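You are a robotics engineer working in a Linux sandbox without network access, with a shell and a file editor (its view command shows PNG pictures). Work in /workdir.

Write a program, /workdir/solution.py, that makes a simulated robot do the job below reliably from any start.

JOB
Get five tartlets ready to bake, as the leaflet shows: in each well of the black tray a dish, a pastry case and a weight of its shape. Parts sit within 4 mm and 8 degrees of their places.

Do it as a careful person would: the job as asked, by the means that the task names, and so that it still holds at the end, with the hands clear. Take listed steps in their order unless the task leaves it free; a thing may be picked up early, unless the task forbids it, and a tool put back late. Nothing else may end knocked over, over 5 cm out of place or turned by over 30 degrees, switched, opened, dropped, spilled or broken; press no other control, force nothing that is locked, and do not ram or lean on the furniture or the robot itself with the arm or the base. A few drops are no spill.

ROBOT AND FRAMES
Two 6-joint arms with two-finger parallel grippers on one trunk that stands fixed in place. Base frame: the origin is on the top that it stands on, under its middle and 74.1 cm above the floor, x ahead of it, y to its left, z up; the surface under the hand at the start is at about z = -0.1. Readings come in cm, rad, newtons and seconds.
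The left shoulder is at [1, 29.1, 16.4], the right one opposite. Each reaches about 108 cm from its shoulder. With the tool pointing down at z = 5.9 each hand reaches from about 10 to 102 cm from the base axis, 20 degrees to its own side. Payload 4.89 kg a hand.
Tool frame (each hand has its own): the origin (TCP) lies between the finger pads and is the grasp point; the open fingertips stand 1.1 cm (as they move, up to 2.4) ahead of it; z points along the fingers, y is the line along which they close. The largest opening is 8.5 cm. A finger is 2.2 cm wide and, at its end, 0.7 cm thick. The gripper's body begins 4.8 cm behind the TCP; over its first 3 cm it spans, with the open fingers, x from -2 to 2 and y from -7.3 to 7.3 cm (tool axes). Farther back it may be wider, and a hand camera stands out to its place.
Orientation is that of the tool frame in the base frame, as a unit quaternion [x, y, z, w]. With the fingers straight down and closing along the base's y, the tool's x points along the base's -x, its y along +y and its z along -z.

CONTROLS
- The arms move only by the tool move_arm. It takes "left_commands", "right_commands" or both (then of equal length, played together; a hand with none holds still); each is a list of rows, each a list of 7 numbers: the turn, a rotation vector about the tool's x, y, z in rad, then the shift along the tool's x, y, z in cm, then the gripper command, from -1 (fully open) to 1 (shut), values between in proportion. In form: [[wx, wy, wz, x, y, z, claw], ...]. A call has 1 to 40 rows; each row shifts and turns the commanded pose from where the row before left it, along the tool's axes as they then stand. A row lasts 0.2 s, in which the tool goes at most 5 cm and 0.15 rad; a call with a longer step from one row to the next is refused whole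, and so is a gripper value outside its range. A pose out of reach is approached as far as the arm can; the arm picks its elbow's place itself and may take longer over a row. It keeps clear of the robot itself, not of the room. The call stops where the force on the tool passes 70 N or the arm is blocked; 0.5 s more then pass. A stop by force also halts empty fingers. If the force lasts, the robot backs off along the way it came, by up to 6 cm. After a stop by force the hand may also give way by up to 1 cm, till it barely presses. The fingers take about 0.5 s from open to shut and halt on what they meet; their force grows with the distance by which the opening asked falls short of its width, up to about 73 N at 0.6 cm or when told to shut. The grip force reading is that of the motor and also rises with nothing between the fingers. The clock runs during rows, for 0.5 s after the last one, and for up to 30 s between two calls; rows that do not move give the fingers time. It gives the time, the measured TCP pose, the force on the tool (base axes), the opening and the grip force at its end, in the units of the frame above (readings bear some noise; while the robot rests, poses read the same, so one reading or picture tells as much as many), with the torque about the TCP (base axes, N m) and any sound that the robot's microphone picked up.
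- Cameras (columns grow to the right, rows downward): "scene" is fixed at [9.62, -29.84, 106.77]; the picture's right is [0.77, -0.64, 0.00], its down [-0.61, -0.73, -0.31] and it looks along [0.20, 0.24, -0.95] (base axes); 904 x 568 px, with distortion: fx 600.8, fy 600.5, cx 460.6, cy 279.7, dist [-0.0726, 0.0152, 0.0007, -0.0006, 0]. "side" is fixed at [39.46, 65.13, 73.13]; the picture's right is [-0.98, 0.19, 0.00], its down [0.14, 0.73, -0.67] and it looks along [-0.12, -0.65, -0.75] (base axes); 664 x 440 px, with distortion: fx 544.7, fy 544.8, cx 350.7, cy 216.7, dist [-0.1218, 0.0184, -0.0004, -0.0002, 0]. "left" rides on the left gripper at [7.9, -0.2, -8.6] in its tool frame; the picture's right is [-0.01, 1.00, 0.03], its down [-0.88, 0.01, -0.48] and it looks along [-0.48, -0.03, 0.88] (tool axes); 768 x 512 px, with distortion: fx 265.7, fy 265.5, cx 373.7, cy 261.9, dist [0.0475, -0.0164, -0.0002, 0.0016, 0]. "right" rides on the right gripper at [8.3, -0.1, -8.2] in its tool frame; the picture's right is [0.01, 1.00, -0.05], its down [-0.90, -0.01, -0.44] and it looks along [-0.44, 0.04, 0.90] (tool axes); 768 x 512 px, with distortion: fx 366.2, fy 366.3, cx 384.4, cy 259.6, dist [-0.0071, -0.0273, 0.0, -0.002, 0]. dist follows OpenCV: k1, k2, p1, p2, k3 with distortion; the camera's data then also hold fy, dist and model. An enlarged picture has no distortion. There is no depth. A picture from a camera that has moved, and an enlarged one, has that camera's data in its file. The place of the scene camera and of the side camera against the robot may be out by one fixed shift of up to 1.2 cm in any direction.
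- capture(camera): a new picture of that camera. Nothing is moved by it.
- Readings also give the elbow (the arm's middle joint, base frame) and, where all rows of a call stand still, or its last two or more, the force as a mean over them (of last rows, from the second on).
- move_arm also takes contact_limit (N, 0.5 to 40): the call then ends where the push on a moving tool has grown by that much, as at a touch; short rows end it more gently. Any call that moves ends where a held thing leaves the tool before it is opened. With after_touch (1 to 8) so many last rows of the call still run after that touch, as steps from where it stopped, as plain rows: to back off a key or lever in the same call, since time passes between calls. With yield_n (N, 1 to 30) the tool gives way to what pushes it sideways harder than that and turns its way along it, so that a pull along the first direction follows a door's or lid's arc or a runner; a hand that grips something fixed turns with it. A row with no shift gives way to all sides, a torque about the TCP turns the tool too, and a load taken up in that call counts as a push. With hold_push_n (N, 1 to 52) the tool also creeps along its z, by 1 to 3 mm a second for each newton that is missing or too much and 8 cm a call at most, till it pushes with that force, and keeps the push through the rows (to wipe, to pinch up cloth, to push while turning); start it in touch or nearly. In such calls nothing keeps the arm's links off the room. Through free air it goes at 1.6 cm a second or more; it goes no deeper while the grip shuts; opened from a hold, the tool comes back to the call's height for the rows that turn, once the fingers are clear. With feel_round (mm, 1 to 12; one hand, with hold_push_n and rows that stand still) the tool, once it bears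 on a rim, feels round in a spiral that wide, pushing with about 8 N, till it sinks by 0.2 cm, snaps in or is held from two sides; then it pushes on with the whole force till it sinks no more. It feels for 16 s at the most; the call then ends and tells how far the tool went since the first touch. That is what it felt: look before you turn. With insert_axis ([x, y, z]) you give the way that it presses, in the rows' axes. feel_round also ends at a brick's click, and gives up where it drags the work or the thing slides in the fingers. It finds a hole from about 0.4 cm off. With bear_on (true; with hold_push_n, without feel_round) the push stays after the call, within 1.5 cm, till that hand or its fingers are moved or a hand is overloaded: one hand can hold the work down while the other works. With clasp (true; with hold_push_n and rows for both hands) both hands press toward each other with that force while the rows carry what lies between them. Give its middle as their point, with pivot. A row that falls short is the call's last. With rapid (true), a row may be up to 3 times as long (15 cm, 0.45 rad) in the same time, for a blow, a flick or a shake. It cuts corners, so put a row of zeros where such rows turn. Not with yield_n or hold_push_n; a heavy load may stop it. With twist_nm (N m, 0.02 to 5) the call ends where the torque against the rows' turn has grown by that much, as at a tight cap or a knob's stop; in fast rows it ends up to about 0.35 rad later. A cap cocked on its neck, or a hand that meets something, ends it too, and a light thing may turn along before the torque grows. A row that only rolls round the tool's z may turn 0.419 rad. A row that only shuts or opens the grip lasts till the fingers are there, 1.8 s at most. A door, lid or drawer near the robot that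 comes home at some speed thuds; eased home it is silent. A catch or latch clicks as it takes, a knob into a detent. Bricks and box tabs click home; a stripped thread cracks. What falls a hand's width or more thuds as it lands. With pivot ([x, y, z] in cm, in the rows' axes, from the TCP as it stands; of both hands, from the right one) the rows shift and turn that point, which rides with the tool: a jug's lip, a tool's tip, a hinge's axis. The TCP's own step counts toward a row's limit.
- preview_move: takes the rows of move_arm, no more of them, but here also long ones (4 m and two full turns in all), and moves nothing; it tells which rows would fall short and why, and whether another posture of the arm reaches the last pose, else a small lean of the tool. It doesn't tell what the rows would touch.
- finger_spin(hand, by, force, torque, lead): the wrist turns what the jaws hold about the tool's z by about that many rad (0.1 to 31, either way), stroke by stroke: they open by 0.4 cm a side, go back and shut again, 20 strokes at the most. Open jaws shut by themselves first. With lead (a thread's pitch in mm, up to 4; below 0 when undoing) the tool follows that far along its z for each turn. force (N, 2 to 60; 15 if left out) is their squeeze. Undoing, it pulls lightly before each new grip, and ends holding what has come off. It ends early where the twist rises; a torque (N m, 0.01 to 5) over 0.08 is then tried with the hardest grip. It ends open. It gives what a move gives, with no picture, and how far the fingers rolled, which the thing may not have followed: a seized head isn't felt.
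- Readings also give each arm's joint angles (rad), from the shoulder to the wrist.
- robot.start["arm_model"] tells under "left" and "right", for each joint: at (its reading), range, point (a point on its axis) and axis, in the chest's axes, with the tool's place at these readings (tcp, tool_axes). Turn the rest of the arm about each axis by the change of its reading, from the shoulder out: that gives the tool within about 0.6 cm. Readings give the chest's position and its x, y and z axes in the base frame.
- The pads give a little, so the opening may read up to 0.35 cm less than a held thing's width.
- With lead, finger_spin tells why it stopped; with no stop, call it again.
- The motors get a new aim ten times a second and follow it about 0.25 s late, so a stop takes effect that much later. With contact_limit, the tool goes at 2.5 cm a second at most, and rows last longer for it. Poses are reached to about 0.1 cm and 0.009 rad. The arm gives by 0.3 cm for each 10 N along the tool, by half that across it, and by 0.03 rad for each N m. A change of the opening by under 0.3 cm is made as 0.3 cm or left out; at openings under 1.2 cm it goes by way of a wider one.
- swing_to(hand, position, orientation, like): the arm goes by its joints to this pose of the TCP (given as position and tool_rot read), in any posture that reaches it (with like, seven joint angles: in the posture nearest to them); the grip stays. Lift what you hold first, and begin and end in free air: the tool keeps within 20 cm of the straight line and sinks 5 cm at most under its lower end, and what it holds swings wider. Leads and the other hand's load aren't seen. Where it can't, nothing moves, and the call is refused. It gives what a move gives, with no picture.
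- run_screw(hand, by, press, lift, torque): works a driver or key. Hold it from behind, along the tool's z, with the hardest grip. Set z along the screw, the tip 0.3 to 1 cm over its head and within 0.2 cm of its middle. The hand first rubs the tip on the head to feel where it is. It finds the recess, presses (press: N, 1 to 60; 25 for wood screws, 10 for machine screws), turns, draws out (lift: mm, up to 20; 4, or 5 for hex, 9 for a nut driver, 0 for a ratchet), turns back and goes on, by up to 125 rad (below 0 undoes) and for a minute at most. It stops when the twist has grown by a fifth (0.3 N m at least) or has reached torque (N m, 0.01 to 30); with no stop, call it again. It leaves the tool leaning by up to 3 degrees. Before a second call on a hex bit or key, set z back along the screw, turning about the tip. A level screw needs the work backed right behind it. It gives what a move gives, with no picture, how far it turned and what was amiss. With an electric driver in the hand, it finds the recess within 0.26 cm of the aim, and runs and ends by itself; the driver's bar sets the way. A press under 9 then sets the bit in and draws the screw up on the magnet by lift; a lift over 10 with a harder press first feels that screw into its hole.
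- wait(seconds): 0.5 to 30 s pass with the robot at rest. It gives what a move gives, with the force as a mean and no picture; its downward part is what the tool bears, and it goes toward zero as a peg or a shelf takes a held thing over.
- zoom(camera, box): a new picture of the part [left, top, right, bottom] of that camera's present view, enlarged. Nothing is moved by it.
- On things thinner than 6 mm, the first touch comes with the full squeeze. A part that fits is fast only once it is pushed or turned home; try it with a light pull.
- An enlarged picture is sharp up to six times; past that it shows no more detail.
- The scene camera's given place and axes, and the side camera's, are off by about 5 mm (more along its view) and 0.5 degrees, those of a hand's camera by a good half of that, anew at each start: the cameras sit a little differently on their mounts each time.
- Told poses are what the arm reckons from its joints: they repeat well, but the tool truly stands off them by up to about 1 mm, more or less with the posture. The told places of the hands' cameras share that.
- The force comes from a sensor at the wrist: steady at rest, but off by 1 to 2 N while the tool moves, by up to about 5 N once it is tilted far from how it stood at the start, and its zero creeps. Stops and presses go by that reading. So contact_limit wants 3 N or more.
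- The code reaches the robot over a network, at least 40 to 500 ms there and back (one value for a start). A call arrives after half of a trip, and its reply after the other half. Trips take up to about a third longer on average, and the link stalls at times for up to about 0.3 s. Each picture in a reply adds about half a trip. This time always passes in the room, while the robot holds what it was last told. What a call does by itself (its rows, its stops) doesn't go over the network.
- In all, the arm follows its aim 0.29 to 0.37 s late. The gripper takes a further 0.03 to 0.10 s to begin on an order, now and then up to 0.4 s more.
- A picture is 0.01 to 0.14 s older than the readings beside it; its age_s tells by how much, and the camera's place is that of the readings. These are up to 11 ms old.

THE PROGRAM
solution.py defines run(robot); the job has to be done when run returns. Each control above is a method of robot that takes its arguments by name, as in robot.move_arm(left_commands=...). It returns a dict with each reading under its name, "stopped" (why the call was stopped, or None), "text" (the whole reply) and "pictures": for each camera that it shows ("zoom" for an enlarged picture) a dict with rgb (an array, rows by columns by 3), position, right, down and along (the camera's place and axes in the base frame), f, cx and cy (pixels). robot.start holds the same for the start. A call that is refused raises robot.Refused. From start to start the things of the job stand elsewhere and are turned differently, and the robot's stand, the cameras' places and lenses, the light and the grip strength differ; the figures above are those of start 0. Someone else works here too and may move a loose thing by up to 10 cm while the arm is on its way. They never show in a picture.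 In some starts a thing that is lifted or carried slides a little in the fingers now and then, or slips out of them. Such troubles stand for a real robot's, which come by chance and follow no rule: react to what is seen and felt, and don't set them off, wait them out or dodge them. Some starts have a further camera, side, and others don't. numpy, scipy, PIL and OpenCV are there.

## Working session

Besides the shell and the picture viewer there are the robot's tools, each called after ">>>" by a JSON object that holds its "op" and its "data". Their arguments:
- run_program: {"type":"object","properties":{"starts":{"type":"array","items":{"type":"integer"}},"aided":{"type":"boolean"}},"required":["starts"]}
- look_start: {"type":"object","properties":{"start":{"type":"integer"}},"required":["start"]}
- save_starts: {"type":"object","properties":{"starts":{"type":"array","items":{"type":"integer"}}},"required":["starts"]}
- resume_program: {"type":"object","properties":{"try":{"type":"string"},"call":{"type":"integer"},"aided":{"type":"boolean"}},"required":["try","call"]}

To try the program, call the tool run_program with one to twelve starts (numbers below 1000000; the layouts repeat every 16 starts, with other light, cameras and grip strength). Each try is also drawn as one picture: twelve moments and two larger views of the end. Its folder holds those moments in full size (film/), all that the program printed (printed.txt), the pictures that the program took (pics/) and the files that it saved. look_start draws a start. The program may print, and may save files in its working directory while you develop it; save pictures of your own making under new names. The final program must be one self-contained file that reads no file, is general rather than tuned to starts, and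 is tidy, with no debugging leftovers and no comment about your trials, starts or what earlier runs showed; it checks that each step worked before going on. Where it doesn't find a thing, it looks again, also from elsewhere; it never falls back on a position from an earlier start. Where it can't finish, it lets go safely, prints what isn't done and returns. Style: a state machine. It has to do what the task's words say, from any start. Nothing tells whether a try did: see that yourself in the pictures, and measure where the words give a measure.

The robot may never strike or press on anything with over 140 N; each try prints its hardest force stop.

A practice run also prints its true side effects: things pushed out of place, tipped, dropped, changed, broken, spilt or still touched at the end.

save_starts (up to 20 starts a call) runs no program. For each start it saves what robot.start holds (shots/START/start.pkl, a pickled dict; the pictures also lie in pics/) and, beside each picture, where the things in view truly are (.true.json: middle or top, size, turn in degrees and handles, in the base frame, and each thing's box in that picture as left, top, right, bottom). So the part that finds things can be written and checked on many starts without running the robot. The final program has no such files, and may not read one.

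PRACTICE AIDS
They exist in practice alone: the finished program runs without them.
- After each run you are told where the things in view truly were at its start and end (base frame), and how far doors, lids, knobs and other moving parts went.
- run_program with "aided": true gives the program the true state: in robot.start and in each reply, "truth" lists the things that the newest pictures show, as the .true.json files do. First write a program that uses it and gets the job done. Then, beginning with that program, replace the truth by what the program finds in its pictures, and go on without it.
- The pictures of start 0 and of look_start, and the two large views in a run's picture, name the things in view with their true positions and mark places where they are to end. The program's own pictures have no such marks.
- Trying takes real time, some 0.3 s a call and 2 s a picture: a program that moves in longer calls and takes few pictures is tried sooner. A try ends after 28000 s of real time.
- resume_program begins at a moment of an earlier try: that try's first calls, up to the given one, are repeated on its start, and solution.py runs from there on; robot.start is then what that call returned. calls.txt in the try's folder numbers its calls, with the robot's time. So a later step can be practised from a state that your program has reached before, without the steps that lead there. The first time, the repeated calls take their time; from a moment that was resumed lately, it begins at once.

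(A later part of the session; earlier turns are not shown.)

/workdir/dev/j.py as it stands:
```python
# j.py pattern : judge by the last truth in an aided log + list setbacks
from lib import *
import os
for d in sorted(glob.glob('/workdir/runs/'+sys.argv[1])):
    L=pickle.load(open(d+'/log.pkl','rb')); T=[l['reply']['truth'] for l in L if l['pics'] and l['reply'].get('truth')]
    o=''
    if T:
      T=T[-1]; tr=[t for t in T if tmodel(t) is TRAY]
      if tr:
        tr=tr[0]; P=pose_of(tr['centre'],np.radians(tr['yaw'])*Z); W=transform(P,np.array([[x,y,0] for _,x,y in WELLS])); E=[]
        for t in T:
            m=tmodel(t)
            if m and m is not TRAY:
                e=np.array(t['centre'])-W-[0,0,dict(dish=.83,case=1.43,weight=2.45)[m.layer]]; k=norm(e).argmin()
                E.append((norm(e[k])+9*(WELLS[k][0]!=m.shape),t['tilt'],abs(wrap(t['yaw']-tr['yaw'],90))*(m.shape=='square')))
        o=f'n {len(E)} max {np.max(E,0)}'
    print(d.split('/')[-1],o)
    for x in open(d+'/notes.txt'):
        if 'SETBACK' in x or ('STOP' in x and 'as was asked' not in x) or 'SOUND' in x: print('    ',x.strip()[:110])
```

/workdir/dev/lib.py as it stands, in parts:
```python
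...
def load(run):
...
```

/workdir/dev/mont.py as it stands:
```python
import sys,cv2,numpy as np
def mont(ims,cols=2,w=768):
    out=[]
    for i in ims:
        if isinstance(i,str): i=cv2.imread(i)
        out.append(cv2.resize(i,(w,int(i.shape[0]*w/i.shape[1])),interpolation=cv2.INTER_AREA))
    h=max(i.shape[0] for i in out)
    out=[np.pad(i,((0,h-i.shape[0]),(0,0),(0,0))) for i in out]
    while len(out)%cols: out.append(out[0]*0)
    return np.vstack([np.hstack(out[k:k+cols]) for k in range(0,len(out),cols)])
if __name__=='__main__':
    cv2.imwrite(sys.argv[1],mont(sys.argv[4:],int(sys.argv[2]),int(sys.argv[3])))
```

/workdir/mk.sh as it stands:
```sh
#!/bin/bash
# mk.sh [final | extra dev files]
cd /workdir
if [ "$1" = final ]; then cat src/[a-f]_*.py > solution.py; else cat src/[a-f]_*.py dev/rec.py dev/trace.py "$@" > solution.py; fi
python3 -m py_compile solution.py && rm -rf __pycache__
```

View /workdir/dev/b.png

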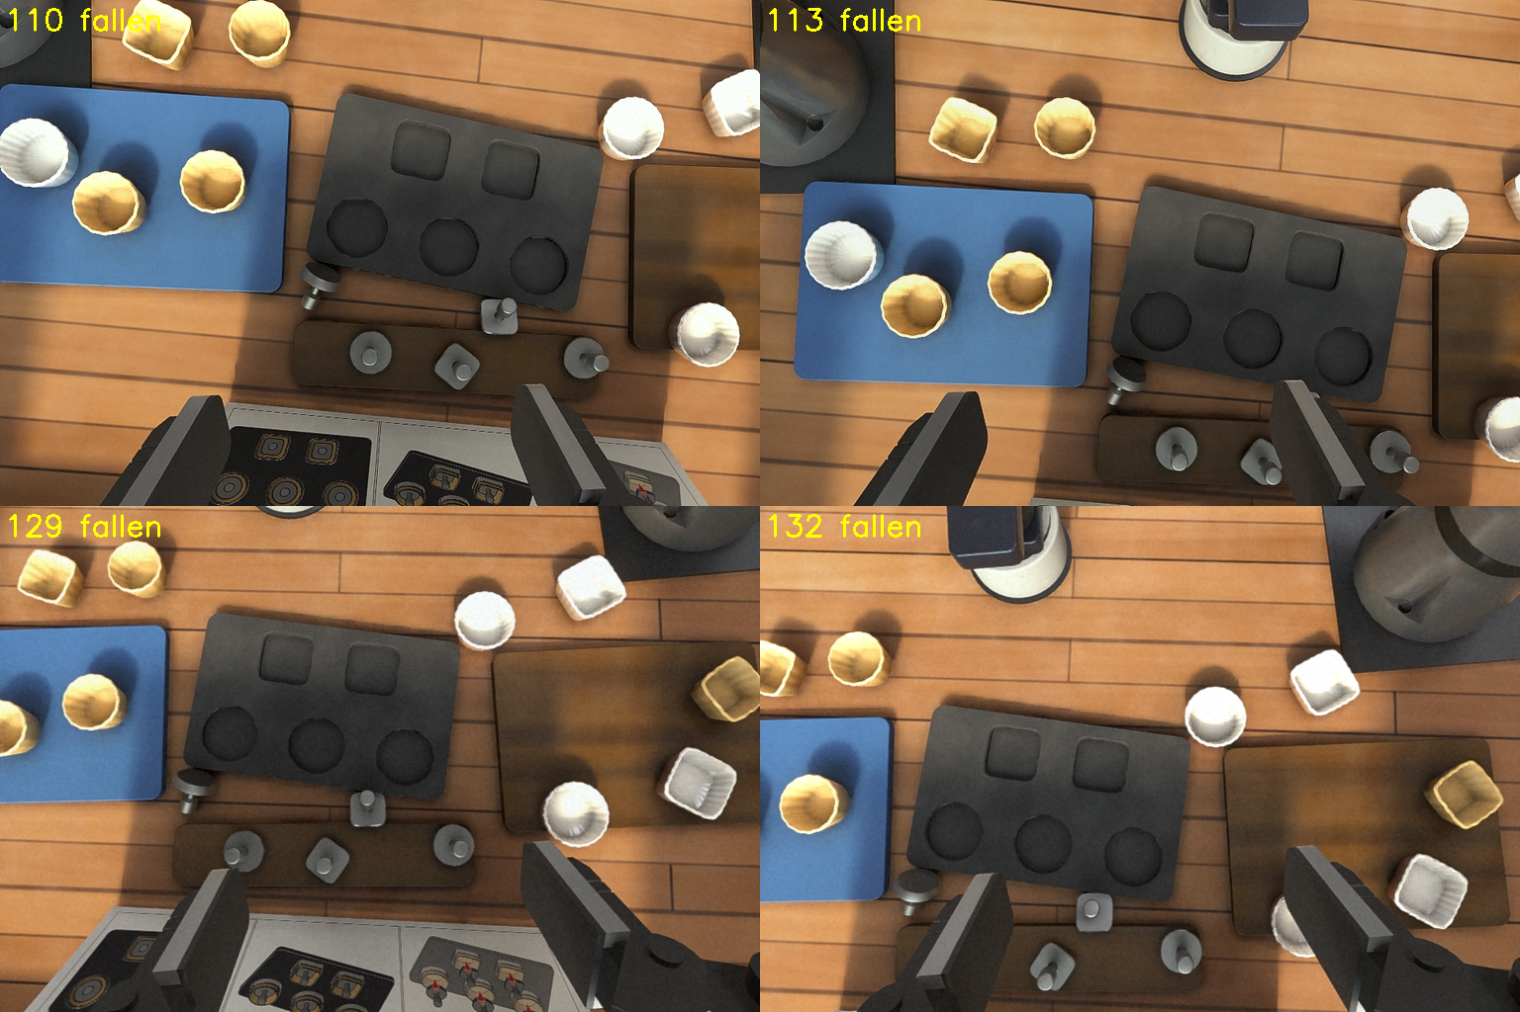

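View /workdir/dev/a.png

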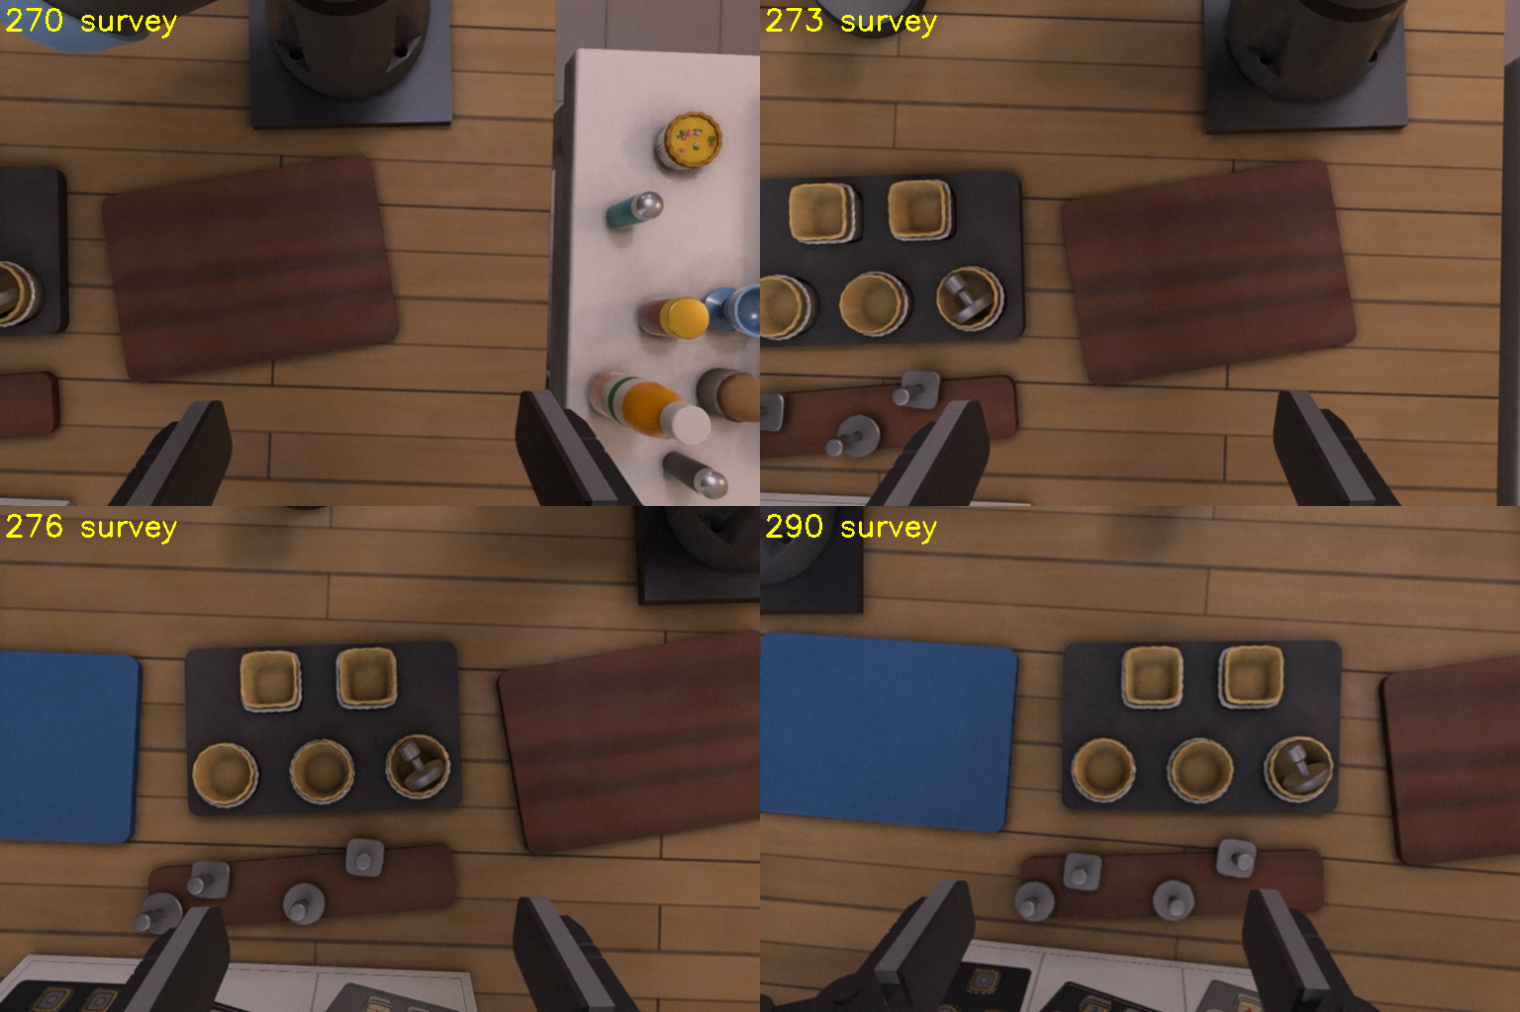

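```bash
cd /workdir; ./mk.sh
```

```text
(no output)
```

>>> {"op": "run_program", "data": {"starts": [59,60,61,62,63,80,81,82,83,84], "aided": true}}

```text
start 59: the program ran to its end; ended at 669 s after 342 calls; force stops 0; side effects: none; picture: runs/014_start59/film.png
truly, at the start (base frame, cm): tartlet tray middle [25.1, 5.8, -0.1], turned -104.0 degrees; round tartlet dish middle [31.4, 42.1, 1.4], turned 96.0 degrees; round pastry case middle [37.0, 27.1, 1.6], turned -24.0 degrees; round pastry weight middle [39.9, 16.1, 1.8], turned -127.0 degrees; round tartlet dish middle [28.6, 47.2, 1.4], turned 110.0 degrees; round pastry case middle [32.6, -32.4, 1.6], turned 31.0 degrees; round pastry weight middle [43.7, 12.3, 2.3], turned 84.0 degrees; round tartlet dish middle [33.2, -14.4, 1.4], turned -3.0 degrees; round pastry case middle [13.3, -25.8, 0.6], turned -85.0 degrees; round pastry weight middle [41.0, -7.9, 2.3], turned -125.0 degrees; square tartlet dish middle [25.2, -35.6, 1.4], turned -43.0 degrees; square pastry case middle [39.8, 41.3, 1.6], turned 168.0 degrees; square pastry weight middle [41.7, 5.3, 2.3], turned -53.0 degrees; square tartlet dish middle [19.4, 37.0, 0.4], turned 44.0 degrees; square pastry case middle [13.8, -14.6, 0.6], turned -67.0 degrees; square pastry weight middle [41.3, -0.8, 2.3], turned -145.0 degrees
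truly, at the end (base frame, cm): tartlet tray middle [25.1, 5.8, -0.1], turned -104.0 degrees; round tartlet dish middle [29.1, 4.8, 0.8], turned 82.0 degrees; round pastry case middle [31.2, 13.4, 1.4], turned -22.0 degrees; round pastry weight middle [31.2, 13.4, 2.4], turned -127.0 degrees; round tartlet dish middle [31.2, 13.4, 0.8], turned 113.0 degrees; round pastry case middle [27.1, -3.7, 1.4], turned 47.0 degrees; round pastry weight middle [29.2, 4.8, 2.4], turned 86.0 degrees; round tartlet dish middle [27.1, -3.6, 0.8], turned -1.0 degrees; round pastry case middle [29.1, 4.8, 1.4], turned -84.0 degrees; round pastry weight middle [27.0, -3.7, 2.4], turned -121.0 degrees; square tartlet dish middle [19.9, 2.5, 0.8], turned -14.0 degrees; square pastry case middle [22.0, 11.1, 1.4], turned 166.0 degrees; square pastry weight middle [22.1, 11.0, 2.4], turned -14.0 degrees; square tartlet dish middle [22.1, 11.1, 0.8], turned 76.0 degrees; square pastry case middle [19.9, 2.5, 1.4], turned -104.0 degrees; square pastry weight middle [20.0, 2.6, 2.4], turned -104.0 degrees
Setback: the round dish has to be found again: it isn't where it was.
All five tartlets are ready to bake.

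start 60: the program ran to its end; ended at 597 s after 344 calls; force stops 0; side effects: none; picture: runs/014_start60/film.png
truly, at the start (base frame, cm): tartlet tray middle [27.5, 8.1, -0.1], turned -96.0 degrees; round tartlet dish middle [40.7, 31.0, 1.0], turned 20.0 degrees; round pastry case middle [37.2, -13.8, 1.2], turned 170.0 degrees; round pastry weight middle [45.8, 20.2, 2.2], turned 79.0 degrees; round tartlet dish middle [26.1, 52.3, 0.8], turned 164.0 degrees; round pastry case middle [13.0, -29.7, 0.5], turned -1.0 degrees; round pastry weight middle [41.2, 5.1, 2.2], turned -165.0 degrees; round tartlet dish middle [27.9, 23.3, 1.4], turned -46.0 degrees; round pastry case middle [25.8, -10.5, 1.5], turned -32.0 degrees; round pastry weight middle [44.9, -5.9, 1.7], turned 83.0 degrees; square tartlet dish middle [31.4, -33.0, 1.3], turned 128.0 degrees; square pastry case middle [38.0, 47.8, 1.5], turned 108.0 degrees; square pastry weight middle [38.2, 20.3, 1.7], turned -104.0 degrees; square tartlet dish middle [21.0, 37.2, 1.0], turned -176.0 degrees; square pastry case middle [15.4, -8.7, 0.5], turned 67.0 degrees; square pastry weight middle [38.4, -2.0, 2.2], turned 149.0 degrees
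truly, at the end (base frame, cm): tartlet tray middle [27.5, 8.1, -0.1], turned -96.0 degrees; round tartlet dish middle [30.6, -1.1, 0.7], turned 27.0 degrees; round pastry case middle [32.6, 16.5, 1.3], turned -167.0 degrees; round pastry weight middle [32.6, 16.5, 2.3], turned 73.0 degrees; round tartlet dish middle [32.5, 16.4, 0.7], turned 81.0 degrees; round pastry case middle [30.6, -1.1, 1.3], turned 39.0 degrees; round pastry weight middle [31.6, 7.8, 2.3], turned -171.0 degrees; round tartlet dish middle [31.7, 7.7, 0.7], turned -52.0 degrees; round pastry case middle [31.7, 7.7, 1.3], turned -22.0 degrees; round pastry weight middle [30.7, -1.0, 2.3], turned 79.0 degrees; square tartlet dish middle [23.7, 13.1, 0.7], turned 174.0 degrees; square pastry case middle [23.7, 13.1, 1.3], turned 84.0 degrees; square pastry weight middle [22.9, 4.3, 2.3], turned -97.0 degrees; square tartlet dish middle [22.8, 4.2, 0.7], turned 174.0 degrees; square pastry case middle [22.8, 4.3, 1.3], turned 83.0 degrees; square pastry weight middle [23.8, 13.0, 2.3], turned 174.0 degrees
All five tartlets are ready to bake.

start 61: the program ran to its end; ended at 511 s after 345 calls; force stops 0; side effects: tartlet case broken; picture: runs/014_start61/film.png
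truly, at the start (base frame, cm): tartlet tray middle [24.5, 6.3, 0.1], turned -91.0 degrees; round tartlet dish middle [32.3, -33.0, 1.6], turned 114.0 degrees; round pastry case middle [23.0, 23.9, 1.8], turned -136.0 degrees; round pastry weight middle [42.9, -4.6, 2.5], turned -71.0 degrees; round tartlet dish middle [21.8, 51.0, 0.6], turned -47.0 degrees; round pastry case middle [22.0, -24.5, 1.8], turned 31.0 degrees; round pastry weight middle [42.1, 3.1, 2.5], turned 147.0 degrees; round tartlet dish middle [31.8, -12.8, 1.6], turned 10.0 degrees; round pastry case middle [14.4, -11.9, 0.8], turned -88.0 degrees; round pastry weight middle [44.9, -9.8, 2.5], turned 168.0 degrees; square tartlet dish middle [38.7, 46.7, 1.2], turned 37.0 degrees; square pastry case middle [20.2, 35.4, 1.8], turned 32.0 degrees; square pastry weight middle [37.8, 12.9, 2.5], turned -155.0 degrees; square tartlet dish middle [37.2, 36.0, 1.6], turned 38.0 degrees; square pastry case middle [13.6, -25.7, 0.8], turned 178.0 degrees; square pastry weight middle [39.7, 17.2, 2.5], turned -167.0 degrees
truly, at the end (base frame, cm): tartlet tray middle [24.5, 6.3, 0.1], turned -91.0 degrees; round tartlet dish middle [28.4, -2.5, 1.0], turned 127.0 degrees; round pastry case middle [28.8, 15.0, 1.6], turned -138.0 degrees; round pastry weight middle [28.5, -2.5, 2.6], turned -72.0 degrees; round tartlet dish middle [28.9, 15.1, 1.0], turned -49.0 degrees; round pastry case middle [28.5, -2.5, 1.6], turned 31.0 degrees; round pastry weight middle [28.9, 15.1, 2.6], turned 146.0 degrees; round tartlet dish middle [28.6, 6.2, 1.0], turned 10.0 degrees; round pastry case middle [28.6, 6.2, 1.6], turned -89.0 degrees; round pastry weight middle [28.7, 6.3, 2.6], turned 166.0 degrees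; square tartlet dish middle [20.1, 2.1, 1.0], turned -2.0 degrees; square pastry case middle [20.4, 10.8, 1.6], turned -1.0 degrees; square pastry weight middle [20.2, 1.9, 2.6], turned 179.0 degrees; square tartlet dish middle [20.4, 10.8, 1.0], turned 89.0 degrees; square pastry case middle [20.2, 2.0, 1.6], turned 179.0 degrees; square pastry weight middle [20.4, 10.9, 2.6], turned 178.0 degrees
Setback: the round dish has to be found again: it isn't where it was.
All five tartlets are ready to bake.

start 62: the program ran to its end; ended at 609 s after 332 calls; force stops 0; side effects: tartlet case broken; picture: runs/014_start62/film.png
truly, at the start (base frame, cm): tartlet tray middle [29.3, 4.7, 0.4], turned -84.0 degrees; round tartlet dish middle [34.2, 40.5, 1.8], turned 101.0 degrees; round pastry case middle [39.0, -19.0, 2.0], turned 159.0 degrees; round pastry weight middle [41.0, 18.6, 2.7], turned -146.0 degrees; round tartlet dish middle [20.0, 40.3, 1.8], turned 113.0 degrees; round pastry case middle [27.1, -25.9, 2.0], turned -30.0 degrees; round pastry weight middle [41.1, 13.8, 2.7], turned -114.0 degrees; round tartlet dish middle [25.4, 16.9, 1.9], turned -113.0 degrees; round pastry case middle [24.9, -13.6, 2.0], turned 160.0 degrees; round pastry weight middle [44.2, -2.3, 2.7], turned -30.0 degrees; square tartlet dish middle [25.8, 44.3, 1.8], turned -89.0 degrees; square pastry case middle [34.7, -30.0, 2.0], turned -5.0 degrees; square pastry weight middle [42.5, 3.6, 2.7], turned -37.0 degrees; square tartlet dish middle [33.1, 28.1, 1.8], turned -74.0 degrees; square pastry case middle [15.8, -25.0, 1.0], turned 176.0 degrees; square pastry weight middle [47.6, -6.6, 2.7], turned 81.0 degrees
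truly, at the end (base frame, cm): tartlet tray middle [29.3, 4.7, 0.4], turned -84.0 degrees; round tartlet dish middle [34.4, -3.7, 1.2], turned 107.0 degrees; round pastry case middle [32.6, 13.9, 1.8], turned 166.0 degrees; round pastry weight middle [32.5, 14.0, 2.8], turned -139.0 degrees; round tartlet dish middle [33.5, 5.1, 1.2], turned 14.0 degrees; round pastry case middle [34.3, -3.6, 1.8], turned -23.0 degrees; round pastry weight middle [33.3, 5.1, 2.8], turned -125.0 degrees; round tartlet dish middle [32.6, 13.8, 1.2], turned -106.0 degrees; round pastry case middle [33.4, 5.0, 1.8], turned 166.0 degrees; round pastry weight middle [34.3, -3.6, 2.8], turned -23.0 degrees; square tartlet dish middle [24.7, 8.5, 1.2], turned -84.0 degrees; square pastry case middle [25.6, -0.2, 1.8], turned 6.0 degrees; square pastry weight middle [25.4, -0.1, 2.8], turned -84.0 degrees; square tartlet dish middle [25.5, -0.2, 1.2], turned -84.0 degrees; square pastry case middle [24.5, 8.6, 1.8], turned -175.0 degrees; square pastry weight middle [24.5, 8.6, 2.8], turned 95.0 degrees
Setback: the round case has to be found again: it isn't where it was.
All five tartlets are ready to bake.

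start 63: the program ran to its end; ended at 643 s after 377 calls; force stops 0; side effects: none; picture: runs/014_start63/film.png
truly, at the start (base frame, cm): tartlet tray middle [26.6, -7.5, 0.0], turned -82.0 degrees; round tartlet dish middle [30.3, 25.1, 1.4], turned -46.0 degrees; round pastry case middle [37.3, -51.0, 1.6], turned -39.0 degrees; round pastry weight middle [39.3, -2.3, 2.3], turned 151.0 degrees; round tartlet dish middle [24.7, 33.4, 1.4], turned 1.0 degrees; round pastry case middle [32.9, -44.5, 1.6], turned -132.0 degrees; round pastry weight middle [42.1, -8.5, 2.3], turned -159.0 degrees; round tartlet dish middle [26.5, 8.0, 1.5], turned 23.0 degrees; round pastry case middle [19.8, -30.1, 0.6], turned 54.0 degrees; round pastry weight middle [43.1, -18.8, 2.3], turned -102.0 degrees; square tartlet dish middle [32.3, 17.8, 1.4], turned 20.0 degrees; square pastry case middle [36.9, -26.1, 1.6], turned 47.0 degrees; square pastry weight middle [38.3, -7.4, 2.3], turned -84.0 degrees; square tartlet dish middle [12.7, 26.2, 0.4], turned -6.0 degrees; square pastry case middle [19.4, -41.2, 0.6], turned -171.0 degrees; square pastry weight middle [39.8, -14.1, 2.3], turned -116.0 degrees
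truly, at the end (base frame, cm): tartlet tray middle [26.6, -7.5, 0.0], turned -82.0 degrees; round tartlet dish middle [32.0, -15.6, 0.8], turned -48.0 degrees; round pastry case middle [32.0, -15.7, 1.4], turned -15.0 degrees; round pastry weight middle [32.1, -15.8, 2.5], turned 143.0 degrees; round tartlet dish middle [30.8, -7.0, 0.8], turned -5.0 degrees; round pastry case middle [30.8, -7.0, 1.4], turned -105.0 degrees; round pastry weight middle [30.8, -7.1, 2.5], turned -166.0 degrees; round tartlet dish middle [29.6, 1.7, 0.8], turned 17.0 degrees; round pastry case middle [29.6, 1.8, 1.4], turned 63.0 degrees; round pastry weight middle [29.7, 1.9, 2.5], turned -94.0 degrees; square tartlet dish middle [21.9, -3.7, 0.8], turned 8.0 degrees; square pastry case middle [21.9, -3.6, 1.4], turned 8.0 degrees; square pastry weight middle [21.9, -3.6, 2.5], turned -83.0 degrees; square tartlet dish middle [23.0, -12.4, 0.8], turned 9.0 degrees; square pastry case middle [23.0, -12.4, 1.4], turned -173.0 degrees; square pastry weight middle [23.0, -12.5, 2.5], turned -172.0 degrees
Setback: the round dish has to be found again: it slipped out of the fingers.
Setback: the round dish has to be found again: it isn't where it was.
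All five tartlets are ready to bake.

start 80: the program ran to its end; ended at 497 s after 325 calls; force stops 0; side effects: none; picture: runs/014_start80/film.png
truly, at the start (base frame, cm): tartlet tray middle [26.7, -12.9, 0.5], turned -86.0 degrees; round tartlet dish middle [37.0, 16.3, 1.9], turned 141.0 degrees; round pastry case middle [38.0, -42.7, 2.1], turned -34.0 degrees; round pastry weight middle [43.1, 2.1, 2.8], turned -159.0 degrees; round tartlet dish middle [23.2, 32.1, 1.9], turned 16.0 degrees; round pastry case middle [34.0, -51.2, 2.1], turned -79.0 degrees; round pastry weight middle [42.3, -8.7, 2.8], turned 99.0 degrees; round tartlet dish middle [28.2, 7.4, 1.9], turned -28.0 degrees; round pastry case middle [19.7, -35.9, 1.1], turned -172.0 degrees; round pastry weight middle [42.3, -3.2, 2.8], turned 69.0 degrees; square tartlet dish middle [31.5, 32.1, 1.9], turned 64.0 degrees; square pastry case middle [27.7, -44.6, 2.1], turned 30.0 degrees; square pastry weight middle [44.3, -23.1, 2.8], turned 172.0 degrees; square tartlet dish middle [13.3, 29.9, 0.9], turned -142.0 degrees; square pastry case middle [19.0, -44.6, 1.1], turned 97.0 degrees; square pastry weight middle [43.3, -17.5, 2.8], turned 154.0 degrees
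truly, at the end (base frame, cm): tartlet tray middle [26.7, -12.9, 0.5], turned -86.0 degrees; round tartlet dish middle [30.9, -12.7, 1.3], turned 146.0 degrees; round pastry case middle [30.9, -12.6, 1.9], turned 0.0 degrees; round pastry weight middle [30.4, -3.8, 3.0], turned -156.0 degrees; round tartlet dish middle [31.4, -21.5, 1.3], turned 5.0 degrees; round pastry case middle [31.5, -21.5, 1.9], turned -59.0 degrees; round pastry weight middle [31.5, -21.5, 3.0], turned 103.0 degrees; round tartlet dish middle [30.3, -3.9, 1.3], turned -25.0 degrees; round pastry case middle [30.3, -3.8, 1.9], turned -137.0 degrees; round pastry weight middle [30.9, -12.6, 3.0], turned 73.0 degrees; square tartlet dish middle [22.7, -17.6, 1.3], turned 94.0 degrees; square pastry case middle [22.1, -8.8, 1.9], turned 3.0 degrees; square pastry weight middle [22.2, -8.9, 3.0], turned -175.0 degrees; square tartlet dish middle [22.1, -8.9, 1.3], turned -177.0 degrees; square pastry case middle [22.8, -17.7, 1.9], turned 93.0 degrees; square pastry weight middle [22.9, -17.8, 3.0], turned 93.0 degrees
Setback: the round case has to be found again: it isn't where it was.
All five tartlets are ready to bake.

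start 81: the program ran to its end; ended at 489 s after 320 calls; force stops 0; side effects: none; picture: runs/014_start81/film.png
truly, at the start (base frame, cm): tartlet tray middle [19.0, -10.2, 0.1], turned 111.0 degrees; round tartlet dish middle [32.5, 15.4, 1.6], turned 180.0 degrees; round pastry case middle [39.6, -39.8, 1.8], turned 83.0 degrees; round pastry weight middle [38.9, 5.4, 2.5], turned -62.0 degrees; round tartlet dish middle [22.1, 36.3, 0.6], turned -78.0 degrees; round pastry case middle [22.5, -46.9, 0.8], turned 55.0 degrees; round pastry weight middle [42.5, -6.3, 2.5], turned -19.0 degrees; round tartlet dish middle [19.5, 6.6, 1.6], turned 16.0 degrees; round pastry case middle [17.6, -31.4, 0.8], turned -145.0 degrees; round pastry weight middle [38.9, -19.2, 2.0], turned -87.0 degrees; square tartlet dish middle [32.6, 25.3, 1.6], turned -19.0 degrees; square pastry case middle [43.7, -47.9, 1.8], turned -61.0 degrees; square pastry weight middle [40.1, -1.2, 2.5], turned -76.0 degrees; square tartlet dish middle [11.8, 19.6, 0.6], turned 131.0 degrees; square pastry case middle [27.9, -40.5, 1.8], turned 107.0 degrees; square pastry weight middle [41.9, -14.4, 2.5], turned 153.0 degrees
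truly, at the end (base frame, cm): tartlet tray middle [19.0, -10.2, 0.1], turned 111.0 degrees; round tartlet dish middle [18.2, -19.8, 1.0], turned 171.0 degrees; round pastry case middle [11.9, -3.4, 1.6], turned -31.0 degrees; round pastry weight middle [15.0, -11.6, 2.6], turned -75.0 degrees; round tartlet dish middle [11.9, -3.4, 1.0], turned -132.0 degrees; round pastry case middle [18.2, -19.9, 1.6], turned 62.0 degrees; round pastry weight middle [18.2, -19.8, 2.6], turned -28.0 degrees; round tartlet dish middle [15.2, -11.7, 1.0], turned 7.0 degrees; round pastry case middle [15.1, -11.6, 1.6], turned -139.0 degrees; round pastry weight middle [11.9, -3.4, 2.6], turned -126.0 degrees; square tartlet dish middle [24.5, -12.8, 1.0], turned -68.0 degrees; square pastry case middle [24.6, -12.7, 1.6], turned 21.0 degrees; square pastry weight middle [24.5, -12.7, 2.6], turned -68.0 degrees; square tartlet dish middle [21.3, -4.6, 1.0], turned 111.0 degrees; square pastry case middle [21.2, -4.5, 1.6], turned 111.0 degrees; square pastry weight middle [21.3, -4.6, 2.6], turned 113.0 degrees
All five tartlets are ready to bake.

start 82: the program ran to its end; ended at 521 s after 322 calls; force stops 0; side effects: none; picture: runs/014_start82/film.png
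truly, at the start (base frame, cm): tartlet tray middle [26.5, -9.8, 0.3], turned -84.0 degrees; round tartlet dish middle [29.8, 10.6, 1.7], turned -117.0 degrees; round pastry case middle [29.1, -53.6, 1.5], turned -56.0 degrees; round pastry weight middle [38.1, 2.5, 2.6], turned -17.0 degrees; round tartlet dish middle [38.2, -48.9, 1.7], turned 64.0 degrees; round pastry case middle [19.1, -45.2, 0.9], turned 4.0 degrees; round pastry weight middle [41.5, -10.7, 2.6], turned 148.0 degrees; round tartlet dish middle [11.9, 4.0, 0.7], turned -123.0 degrees; round pastry case middle [18.6, -25.6, 1.4], turned -128.0 degrees; round pastry weight middle [42.1, -22.2, 2.6], turned -147.0 degrees; square tartlet dish middle [33.7, 26.0, 1.6], turned -11.0 degrees; square pastry case middle [16.6, 28.2, 1.9], turned 164.0 degrees; square pastry weight middle [39.7, -3.5, 2.6], turned -122.0 degrees; square tartlet dish middle [23.1, 22.5, 1.7], turned -29.0 degrees; square pastry case middle [26.1, -36.9, 1.9], turned -112.0 degrees; square pastry weight middle [42.0, -16.9, 2.6], turned 58.0 degrees
truly, at the end (base frame, cm): tartlet tray middle [26.5, -9.8, 0.3], turned -84.0 degrees; round tartlet dish middle [30.7, -9.5, 1.1], turned -111.0 degrees; round pastry case middle [31.5, -18.1, 1.7], turned -21.0 degrees; round pastry weight middle [29.7, -0.6, 2.8], turned -11.0 degrees; round tartlet dish middle [31.5, -18.2, 1.1], turned 70.0 degrees; round pastry case middle [30.6, -9.4, 1.7], turned 9.0 degrees; round pastry weight middle [30.6, -9.4, 2.8], turned 155.0 degrees; round tartlet dish middle [29.8, -0.6, 1.1], turned -132.0 degrees; round pastry case middle [29.8, -0.6, 1.7], turned -124.0 degrees; round pastry weight middle [31.4, -18.2, 2.8], turned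 -143.0 degrees; square tartlet dish middle [22.8, -14.6, 1.1], turned 7.0 degrees; square pastry case middle [21.8, -5.9, 1.7], turned -174.0 degrees; square pastry weight middle [22.6, -14.7, 2.8], turned -175.0 degrees; square tartlet dish middle [21.9, -6.0, 1.1], turned -84.0 degrees; square pastry case middle [22.7, -14.7, 1.7], turned -175.0 degrees; square pastry weight middle [21.9, -6.0, 2.8], turned 5.0 degrees
All five tartlets are ready to bake.

start 83: the program ran to its end; ended at 497 s after 318 calls; force stops 0; side effects: none; picture: runs/014_start83/film.png
truly, at the start (base frame, cm): tartlet tray middle [18.3, -0.2, 0.2], turned -86.0 degrees; round tartlet dish middle [21.9, -40.8, 1.7], turned -18.0 degrees; round pastry case middle [25.1, -30.7, 1.9], turned 68.0 degrees; round pastry weight middle [43.2, -10.9, 2.6], turned -9.0 degrees; round tartlet dish middle [26.8, 43.1, 1.4], turned 37.0 degrees; round pastry case middle [26.3, 18.1, 1.9], turned -99.0 degrees; round pastry weight middle [40.6, -5.8, 2.6], turned 97.0 degrees; round tartlet dish middle [32.4, -21.9, 1.7], turned 30.0 degrees; round pastry case middle [21.2, -21.3, 1.9], turned -48.0 degrees; round pastry weight middle [44.7, -15.8, 2.6], turned 152.0 degrees; square tartlet dish middle [40.4, 31.7, 1.7], turned -19.0 degrees; square pastry case middle [35.4, -41.3, 1.9], turned 170.0 degrees; square pastry weight middle [42.3, 1.7, 2.6], turned -85.0 degrees; square tartlet dish middle [21.7, 28.5, 0.7], turned 95.0 degrees; square pastry case middle [37.7, 15.7, 1.9], turned 55.0 degrees; square pastry weight middle [40.4, 9.4, 2.6], turned -29.0 degrees
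truly, at the end (base frame, cm): tartlet tray middle [18.3, -0.2, 0.2], turned -86.0 degrees; round tartlet dish middle [23.1, -8.7, 1.1], turned 16.0 degrees; round pastry case middle [22.5, 0.1, 1.7], turned 73.0 degrees; round pastry weight middle [22.4, 0.0, 2.7], turned -5.0 degrees; round tartlet dish middle [21.9, 8.8, 1.1], turned 23.0 degrees; round pastry case middle [21.9, 8.8, 1.7], turned -95.0 degrees; round pastry weight middle [21.7, 8.7, 2.7], turned 102.0 degrees; round tartlet dish middle [22.5, 0.0, 1.1], turned 34.0 degrees; round pastry case middle [23.0, -8.7, 1.7], turned -43.0 degrees; round pastry weight middle [23.0, -8.8, 2.7], turned 155.0 degrees; square tartlet dish middle [14.4, -4.8, 1.1], turned -86.0 degrees; square pastry case middle [13.9, 4.0, 1.7], turned 4.0 degrees; square pastry weight middle [14.2, -5.1, 2.7], turned -86.0 degrees; square tartlet dish middle [13.9, 3.8, 1.1], turned -176.0 degrees; square pastry case middle [14.3, -4.9, 1.7], turned 4.0 degrees; square pastry weight middle [13.8, 3.8, 2.7], turned 4.0 degrees
All five tartlets are ready to bake.

start 84: the program ran to its end; ended at 589 s after 319 calls; force stops 0; side effects: none; picture: runs/014_start84/film.png
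truly, at the start (base frame, cm): tartlet tray middle [25.2, 3.2, -0.3], turned -94.0 degrees; round tartlet dish middle [28.4, -17.3, 1.1], turned 15.0 degrees; round pastry case middle [33.8, 24.7, 1.3], turned 152.0 degrees; round pastry weight middle [40.7, 16.3, 2.0], turned -137.0 degrees; round tartlet dish middle [23.7, 48.8, 0.7], turned 48.0 degrees; round pastry case middle [34.5, 43.6, 1.3], turned 42.0 degrees; round pastry weight middle [38.7, 1.8, 2.0], turned 42.0 degrees; round tartlet dish middle [15.9, 27.4, 0.1], turned 125.0 degrees; round pastry case middle [18.6, -9.4, 1.4], turned -137.0 degrees; round pastry weight middle [39.6, -10.4, 2.0], turned -125.0 degrees; square tartlet dish middle [34.6, -35.1, 1.1], turned -159.0 degrees; square pastry case middle [20.7, -32.1, 1.3], turned 133.0 degrees; square pastry weight middle [40.2, 7.6, 2.0], turned 56.0 degrees; square tartlet dish middle [17.4, 38.3, 0.1], turned -74.0 degrees; square pastry case middle [10.7, -26.1, 0.3], turned 7.0 degrees; square pastry weight middle [37.6, -2.8, 2.0], turned -88.0 degrees
truly, at the end (base frame, cm): tartlet tray middle [25.2, 3.2, -0.3], turned -94.0 degrees; round tartlet dish middle [28.7, -6.0, 0.5], turned 12.0 degrees; round pastry case middle [29.4, 2.8, 1.1], turned 151.0 degrees; round pastry weight middle [30.0, 11.7, 2.2], turned -141.0 degrees; round tartlet dish middle [29.4, 2.8, 0.5], turned 15.0 degrees; round pastry case middle [30.1, 11.7, 1.1], turned 22.0 degrees; round pastry weight middle [28.7, -5.8, 2.2], turned 37.0 degrees; round tartlet dish middle [30.0, 11.7, 0.5], turned 121.0 degrees; round pastry case middle [28.8, -5.9, 1.1], turned -141.0 degrees; round pastry weight middle [29.4, 2.9, 2.2], turned -127.0 degrees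; square tartlet dish middle [21.2, 7.9, 0.5], turned 176.0 degrees; square pastry case middle [21.3, 7.9, 1.1], turned 176.0 degrees; square pastry weight middle [21.3, 7.9, 2.2], turned 86.0 degrees; square tartlet dish middle [20.8, -0.9, 0.5], turned -94.0 degrees; square pastry case middle [20.7, -0.9, 1.1], turned -4.0 degrees; square pastry weight middle [20.7, -0.9, 2.2], turned -95.0 degrees
All five tartlets are ready to bake.
```

```bash
cd /workdir/dev; export OMP_NUM_THREADS=1 OPENBLAS_NUM_THREADS=1; python3 j.py '014_*' | grep -v SETBACK; cat > g1.py <<'E'
from lib import *
for d in sorted(glob.glob('/workdir/runs/'+sys.argv[1])):
    L=pickle.load(open(d+'/log.pkl','rb')); o=[]; cur=None
    for i,l in enumerate(L):
        if l['call']=='move_arm' and l.get('extra') and l['extra']['part'] and l['extra']['part'][0]=='case':
            k=[k for k in l['kw'] if 'comm' in k][0]; n=k.split('_')[0]; R=np.array(l['kw'][k]); r=l['reply']
            if l['tag']=='grasp' and len(R)==1:
                if cur is None: cur=[f"{i}{n[0]}{l['extra']['part'][1][0]}"]
                cur.append(f"{(1-R[0,6])*4.25:.2f}/{r[n+'_width']:.2f}/{r[n+'_gripper_force']}" if len(sys.argv)>2 else f"{r[n+'_gripper_force']}")
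            elif cur and l['tag']=='grasp': o.append(' '.join(cur)+f">{r[n+'_gripper_force']}"); cur=None
    print(d[-7:],(' | ' if len(sys.argv)<3 else '\n   ').join(o))
E
python3 g1.py '014_*'; python3 g1.py '014_start6[12]' v; ls ../runs/014_start61
```

```text
014_start59 n 15 max [0.18 0.   0.  ]
014_start60 n 15 max [0.21 0.   1.  ]
     [182 t=336] STOP stopped in row 1 (left hand): the held thing left the tool; the commanded pose is now the mea
014_start61 n 15 max [0.19 0.   1.  ]
     [175 t=270] STOP stopped in row 1 (left hand): the held thing left the tool; the commanded pose is now the mea
014_start62 n 15 max [0.19 0.   1.  ]
     [163 t=310] STOP stopped in row 1 (right hand): the held thing left the tool; the commanded pose is now the me
     [164 t=311] STOP stopped in row 1 (right hand): the held thing left the tool; the commanded pose is now the me
     [187 t=357] STOP stopped in row 1 (left hand): the held thing left the tool; the commanded pose is now the mea
     [188 t=359] STOP stopped in row 1 (left hand): the held thing left the tool; the commanded pose is now the mea
     [207 t=392] STOP stopped in row 1 (left hand): the held thing left the tool; the commanded pose is now the mea
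     [208 t=394] STOP stopped in row 1 (left hand): the held thing left the tool; the commanded pose is now the mea
     [227 t=428] STOP stopped in row 1 (left hand): the held thing left the tool; the commanded pose is now the mea
014_start63 n 15 max [0.21 0.   1.  ]
     [74 t=136] STOP stopped in row 8 (right hand): the held thing left the tool; the commanded pose is now the mea
014_start80 n 15 max [0.24 0.   1.  ]
014_start81 n 15 max [0.18 0.   2.  ]
     [196 t=310] STOP stopped in row 1 (left hand): the held thing left the tool; the commanded pose is now the mea
014_start82 n 15 max [0.22 0.   1.  ]
014_start83 n 15 max [0.31 0.   0.  ]
     [152 t=245] STOP stopped in row 1 (left hand): the held thing left the tool; the commanded pose is now the mea
014_start84 n 15 max [0.15 0.   1.  ]
     [195 t=371] STOP stopped in row 1 (left hand): the held thing left the tool; the commanded pose is now the mea
start59 156rr 0.0 1.1 2.1>1.7 | 179lr 0.0 0.6 2.6>2.1 | 198ls 0.2 1.5 2.2>2.5 | 217lr 0.1 0.6 2.1>2.1 | 236ls 0.1 1.5 3.1>2.4
start60 161lr 0.0 1.3 2.8>2.1 | 180ls 0.0 0.7 1.7 4.6>4.4 | 200ls 0.1 1.6 3.2>2.5 | 219lr 0.1 0.6 2.2>2.4 | 238lr 0.0 0.3 2.7>2.3
start61 150rs 0.1 0.7 5.0>4.4 | 173ls 0.0 1.0 0.0 2.3>2.6 | 197rr 0.0 0.6 2.0>2.0 | 220lr 0.1 0.5 2.5>2.2 | 239lr 0.0 0.8 2.4>2.0
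start62 128rs 0.0 1.2 3.2>3.3 | 161rr 0.1 0.4 1.4 4.2>3.9 | 185ls 0.1 1.6 0.8 1.4>0.9 | 205lr 0.1 0.5 1.3 6.2>3.0 | 225lr 0.0 1.2 1.3 5.6>5.1
start63 190rr 0.0 0.9 2.0>1.6 | 209rr 0.0 1.0 3.0>3.3 | 228rs 0.0 1.0 5.0>4.3 | 251lr 0.0 0.4 1.9 3.1>4.0 | 271ls 0.1 1.8 2.4>2.9
start80 128rr 0.0 0.5 2.8>2.7 | 147rs 0.1 0.8 3.8>3.4 | 166rs 0.1 1.4 3.6>3.7 | 196rr 0.0 1.0 3.2>2.6 | 219lr 0.0 0.8 3.1>2.8
start81 133rs 0.1 0.7 2.4>2.3 | 152rr 0.0 0.4 2.1>1.8 | 175ls 0.0 1.0 2.9>2.2 | 194lr 0.0 2.1 2.2>2.0 | 213lr 0.0 0.7 1.8 4.4>3.8
start82 128rr 0.1 0.7 3.3>2.2 | 147rr 0.1 1.5 2.7>2.9 | 170ls 0.1 0.7 3.3>4.5 | 193rs 0.1 1.8 2.9>2.9 | 216lr 0.2 0.6 2.3>2.1
start83 132lr 0.1 0.6 3.3>2.3 | 151ls 0.0 0.7 4.0>3.6 | 170lr 0.0 0.1 3.0>2.4 | 189lr 0.1 0.7 2.6>2.5 | 212rs 0.1 0.8 2.6>3.4
start84 134lr 0.1 0.8 1.8 4.3>4.1 | 154lr 0.1 0.7 1.4 4.1>4.1 | 174lr 0.1 0.7 1.9 3.9>3.6 | 194ls 0.0 0.2 3.3>2.7 | 213ls 0.0 0.9 3.4>2.5
start61 150rs 5.17/5.14/0.1 4.86/4.87/0.7 4.55/4.41/5.0>4.4
   173ls 5.13/5.11/0.0 4.82/4.83/1.0 4.51/4.48/0.0 4.20/4.23/2.3>2.6
   197rr 5.56/5.56/0.0 5.25/5.28/0.6 4.94/5.04/2.0>2.0
   220lr 5.56/5.60/0.1 5.25/5.25/0.5 4.94/5.00/2.5>2.2
   239lr 5.56/5.56/0.0 5.25/5.28/0.8 4.94/5.00/2.4>2.0
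start62 128rs 5.15/5.21/0.0 4.84/4.72/1.2 4.53/4.51/3.2>3.3
   161rr 5.56/5.59/0.1 5.25/5.32/0.4 4.94/5.13/1.4 4.63/4.72/4.2>3.9
   185ls 5.15/5.13/0.1 4.84/4.89/1.6 4.53/4.67/0.8 4.22/4.32/1.4>0.9
   205lr 5.58/5.56/0.1 5.27/5.32/0.5 4.96/5.08/1.3 4.65/4.83/6.2>3.0
   225lr 5.57/5.56/0.0 5.26/5.29/1.2 4.95/5.08/1.3 4.64/4.64/5.6>5.1
calls.txt
film
film.png
log.pkl
notes.txt
pics
printed.txt
solution.py
```

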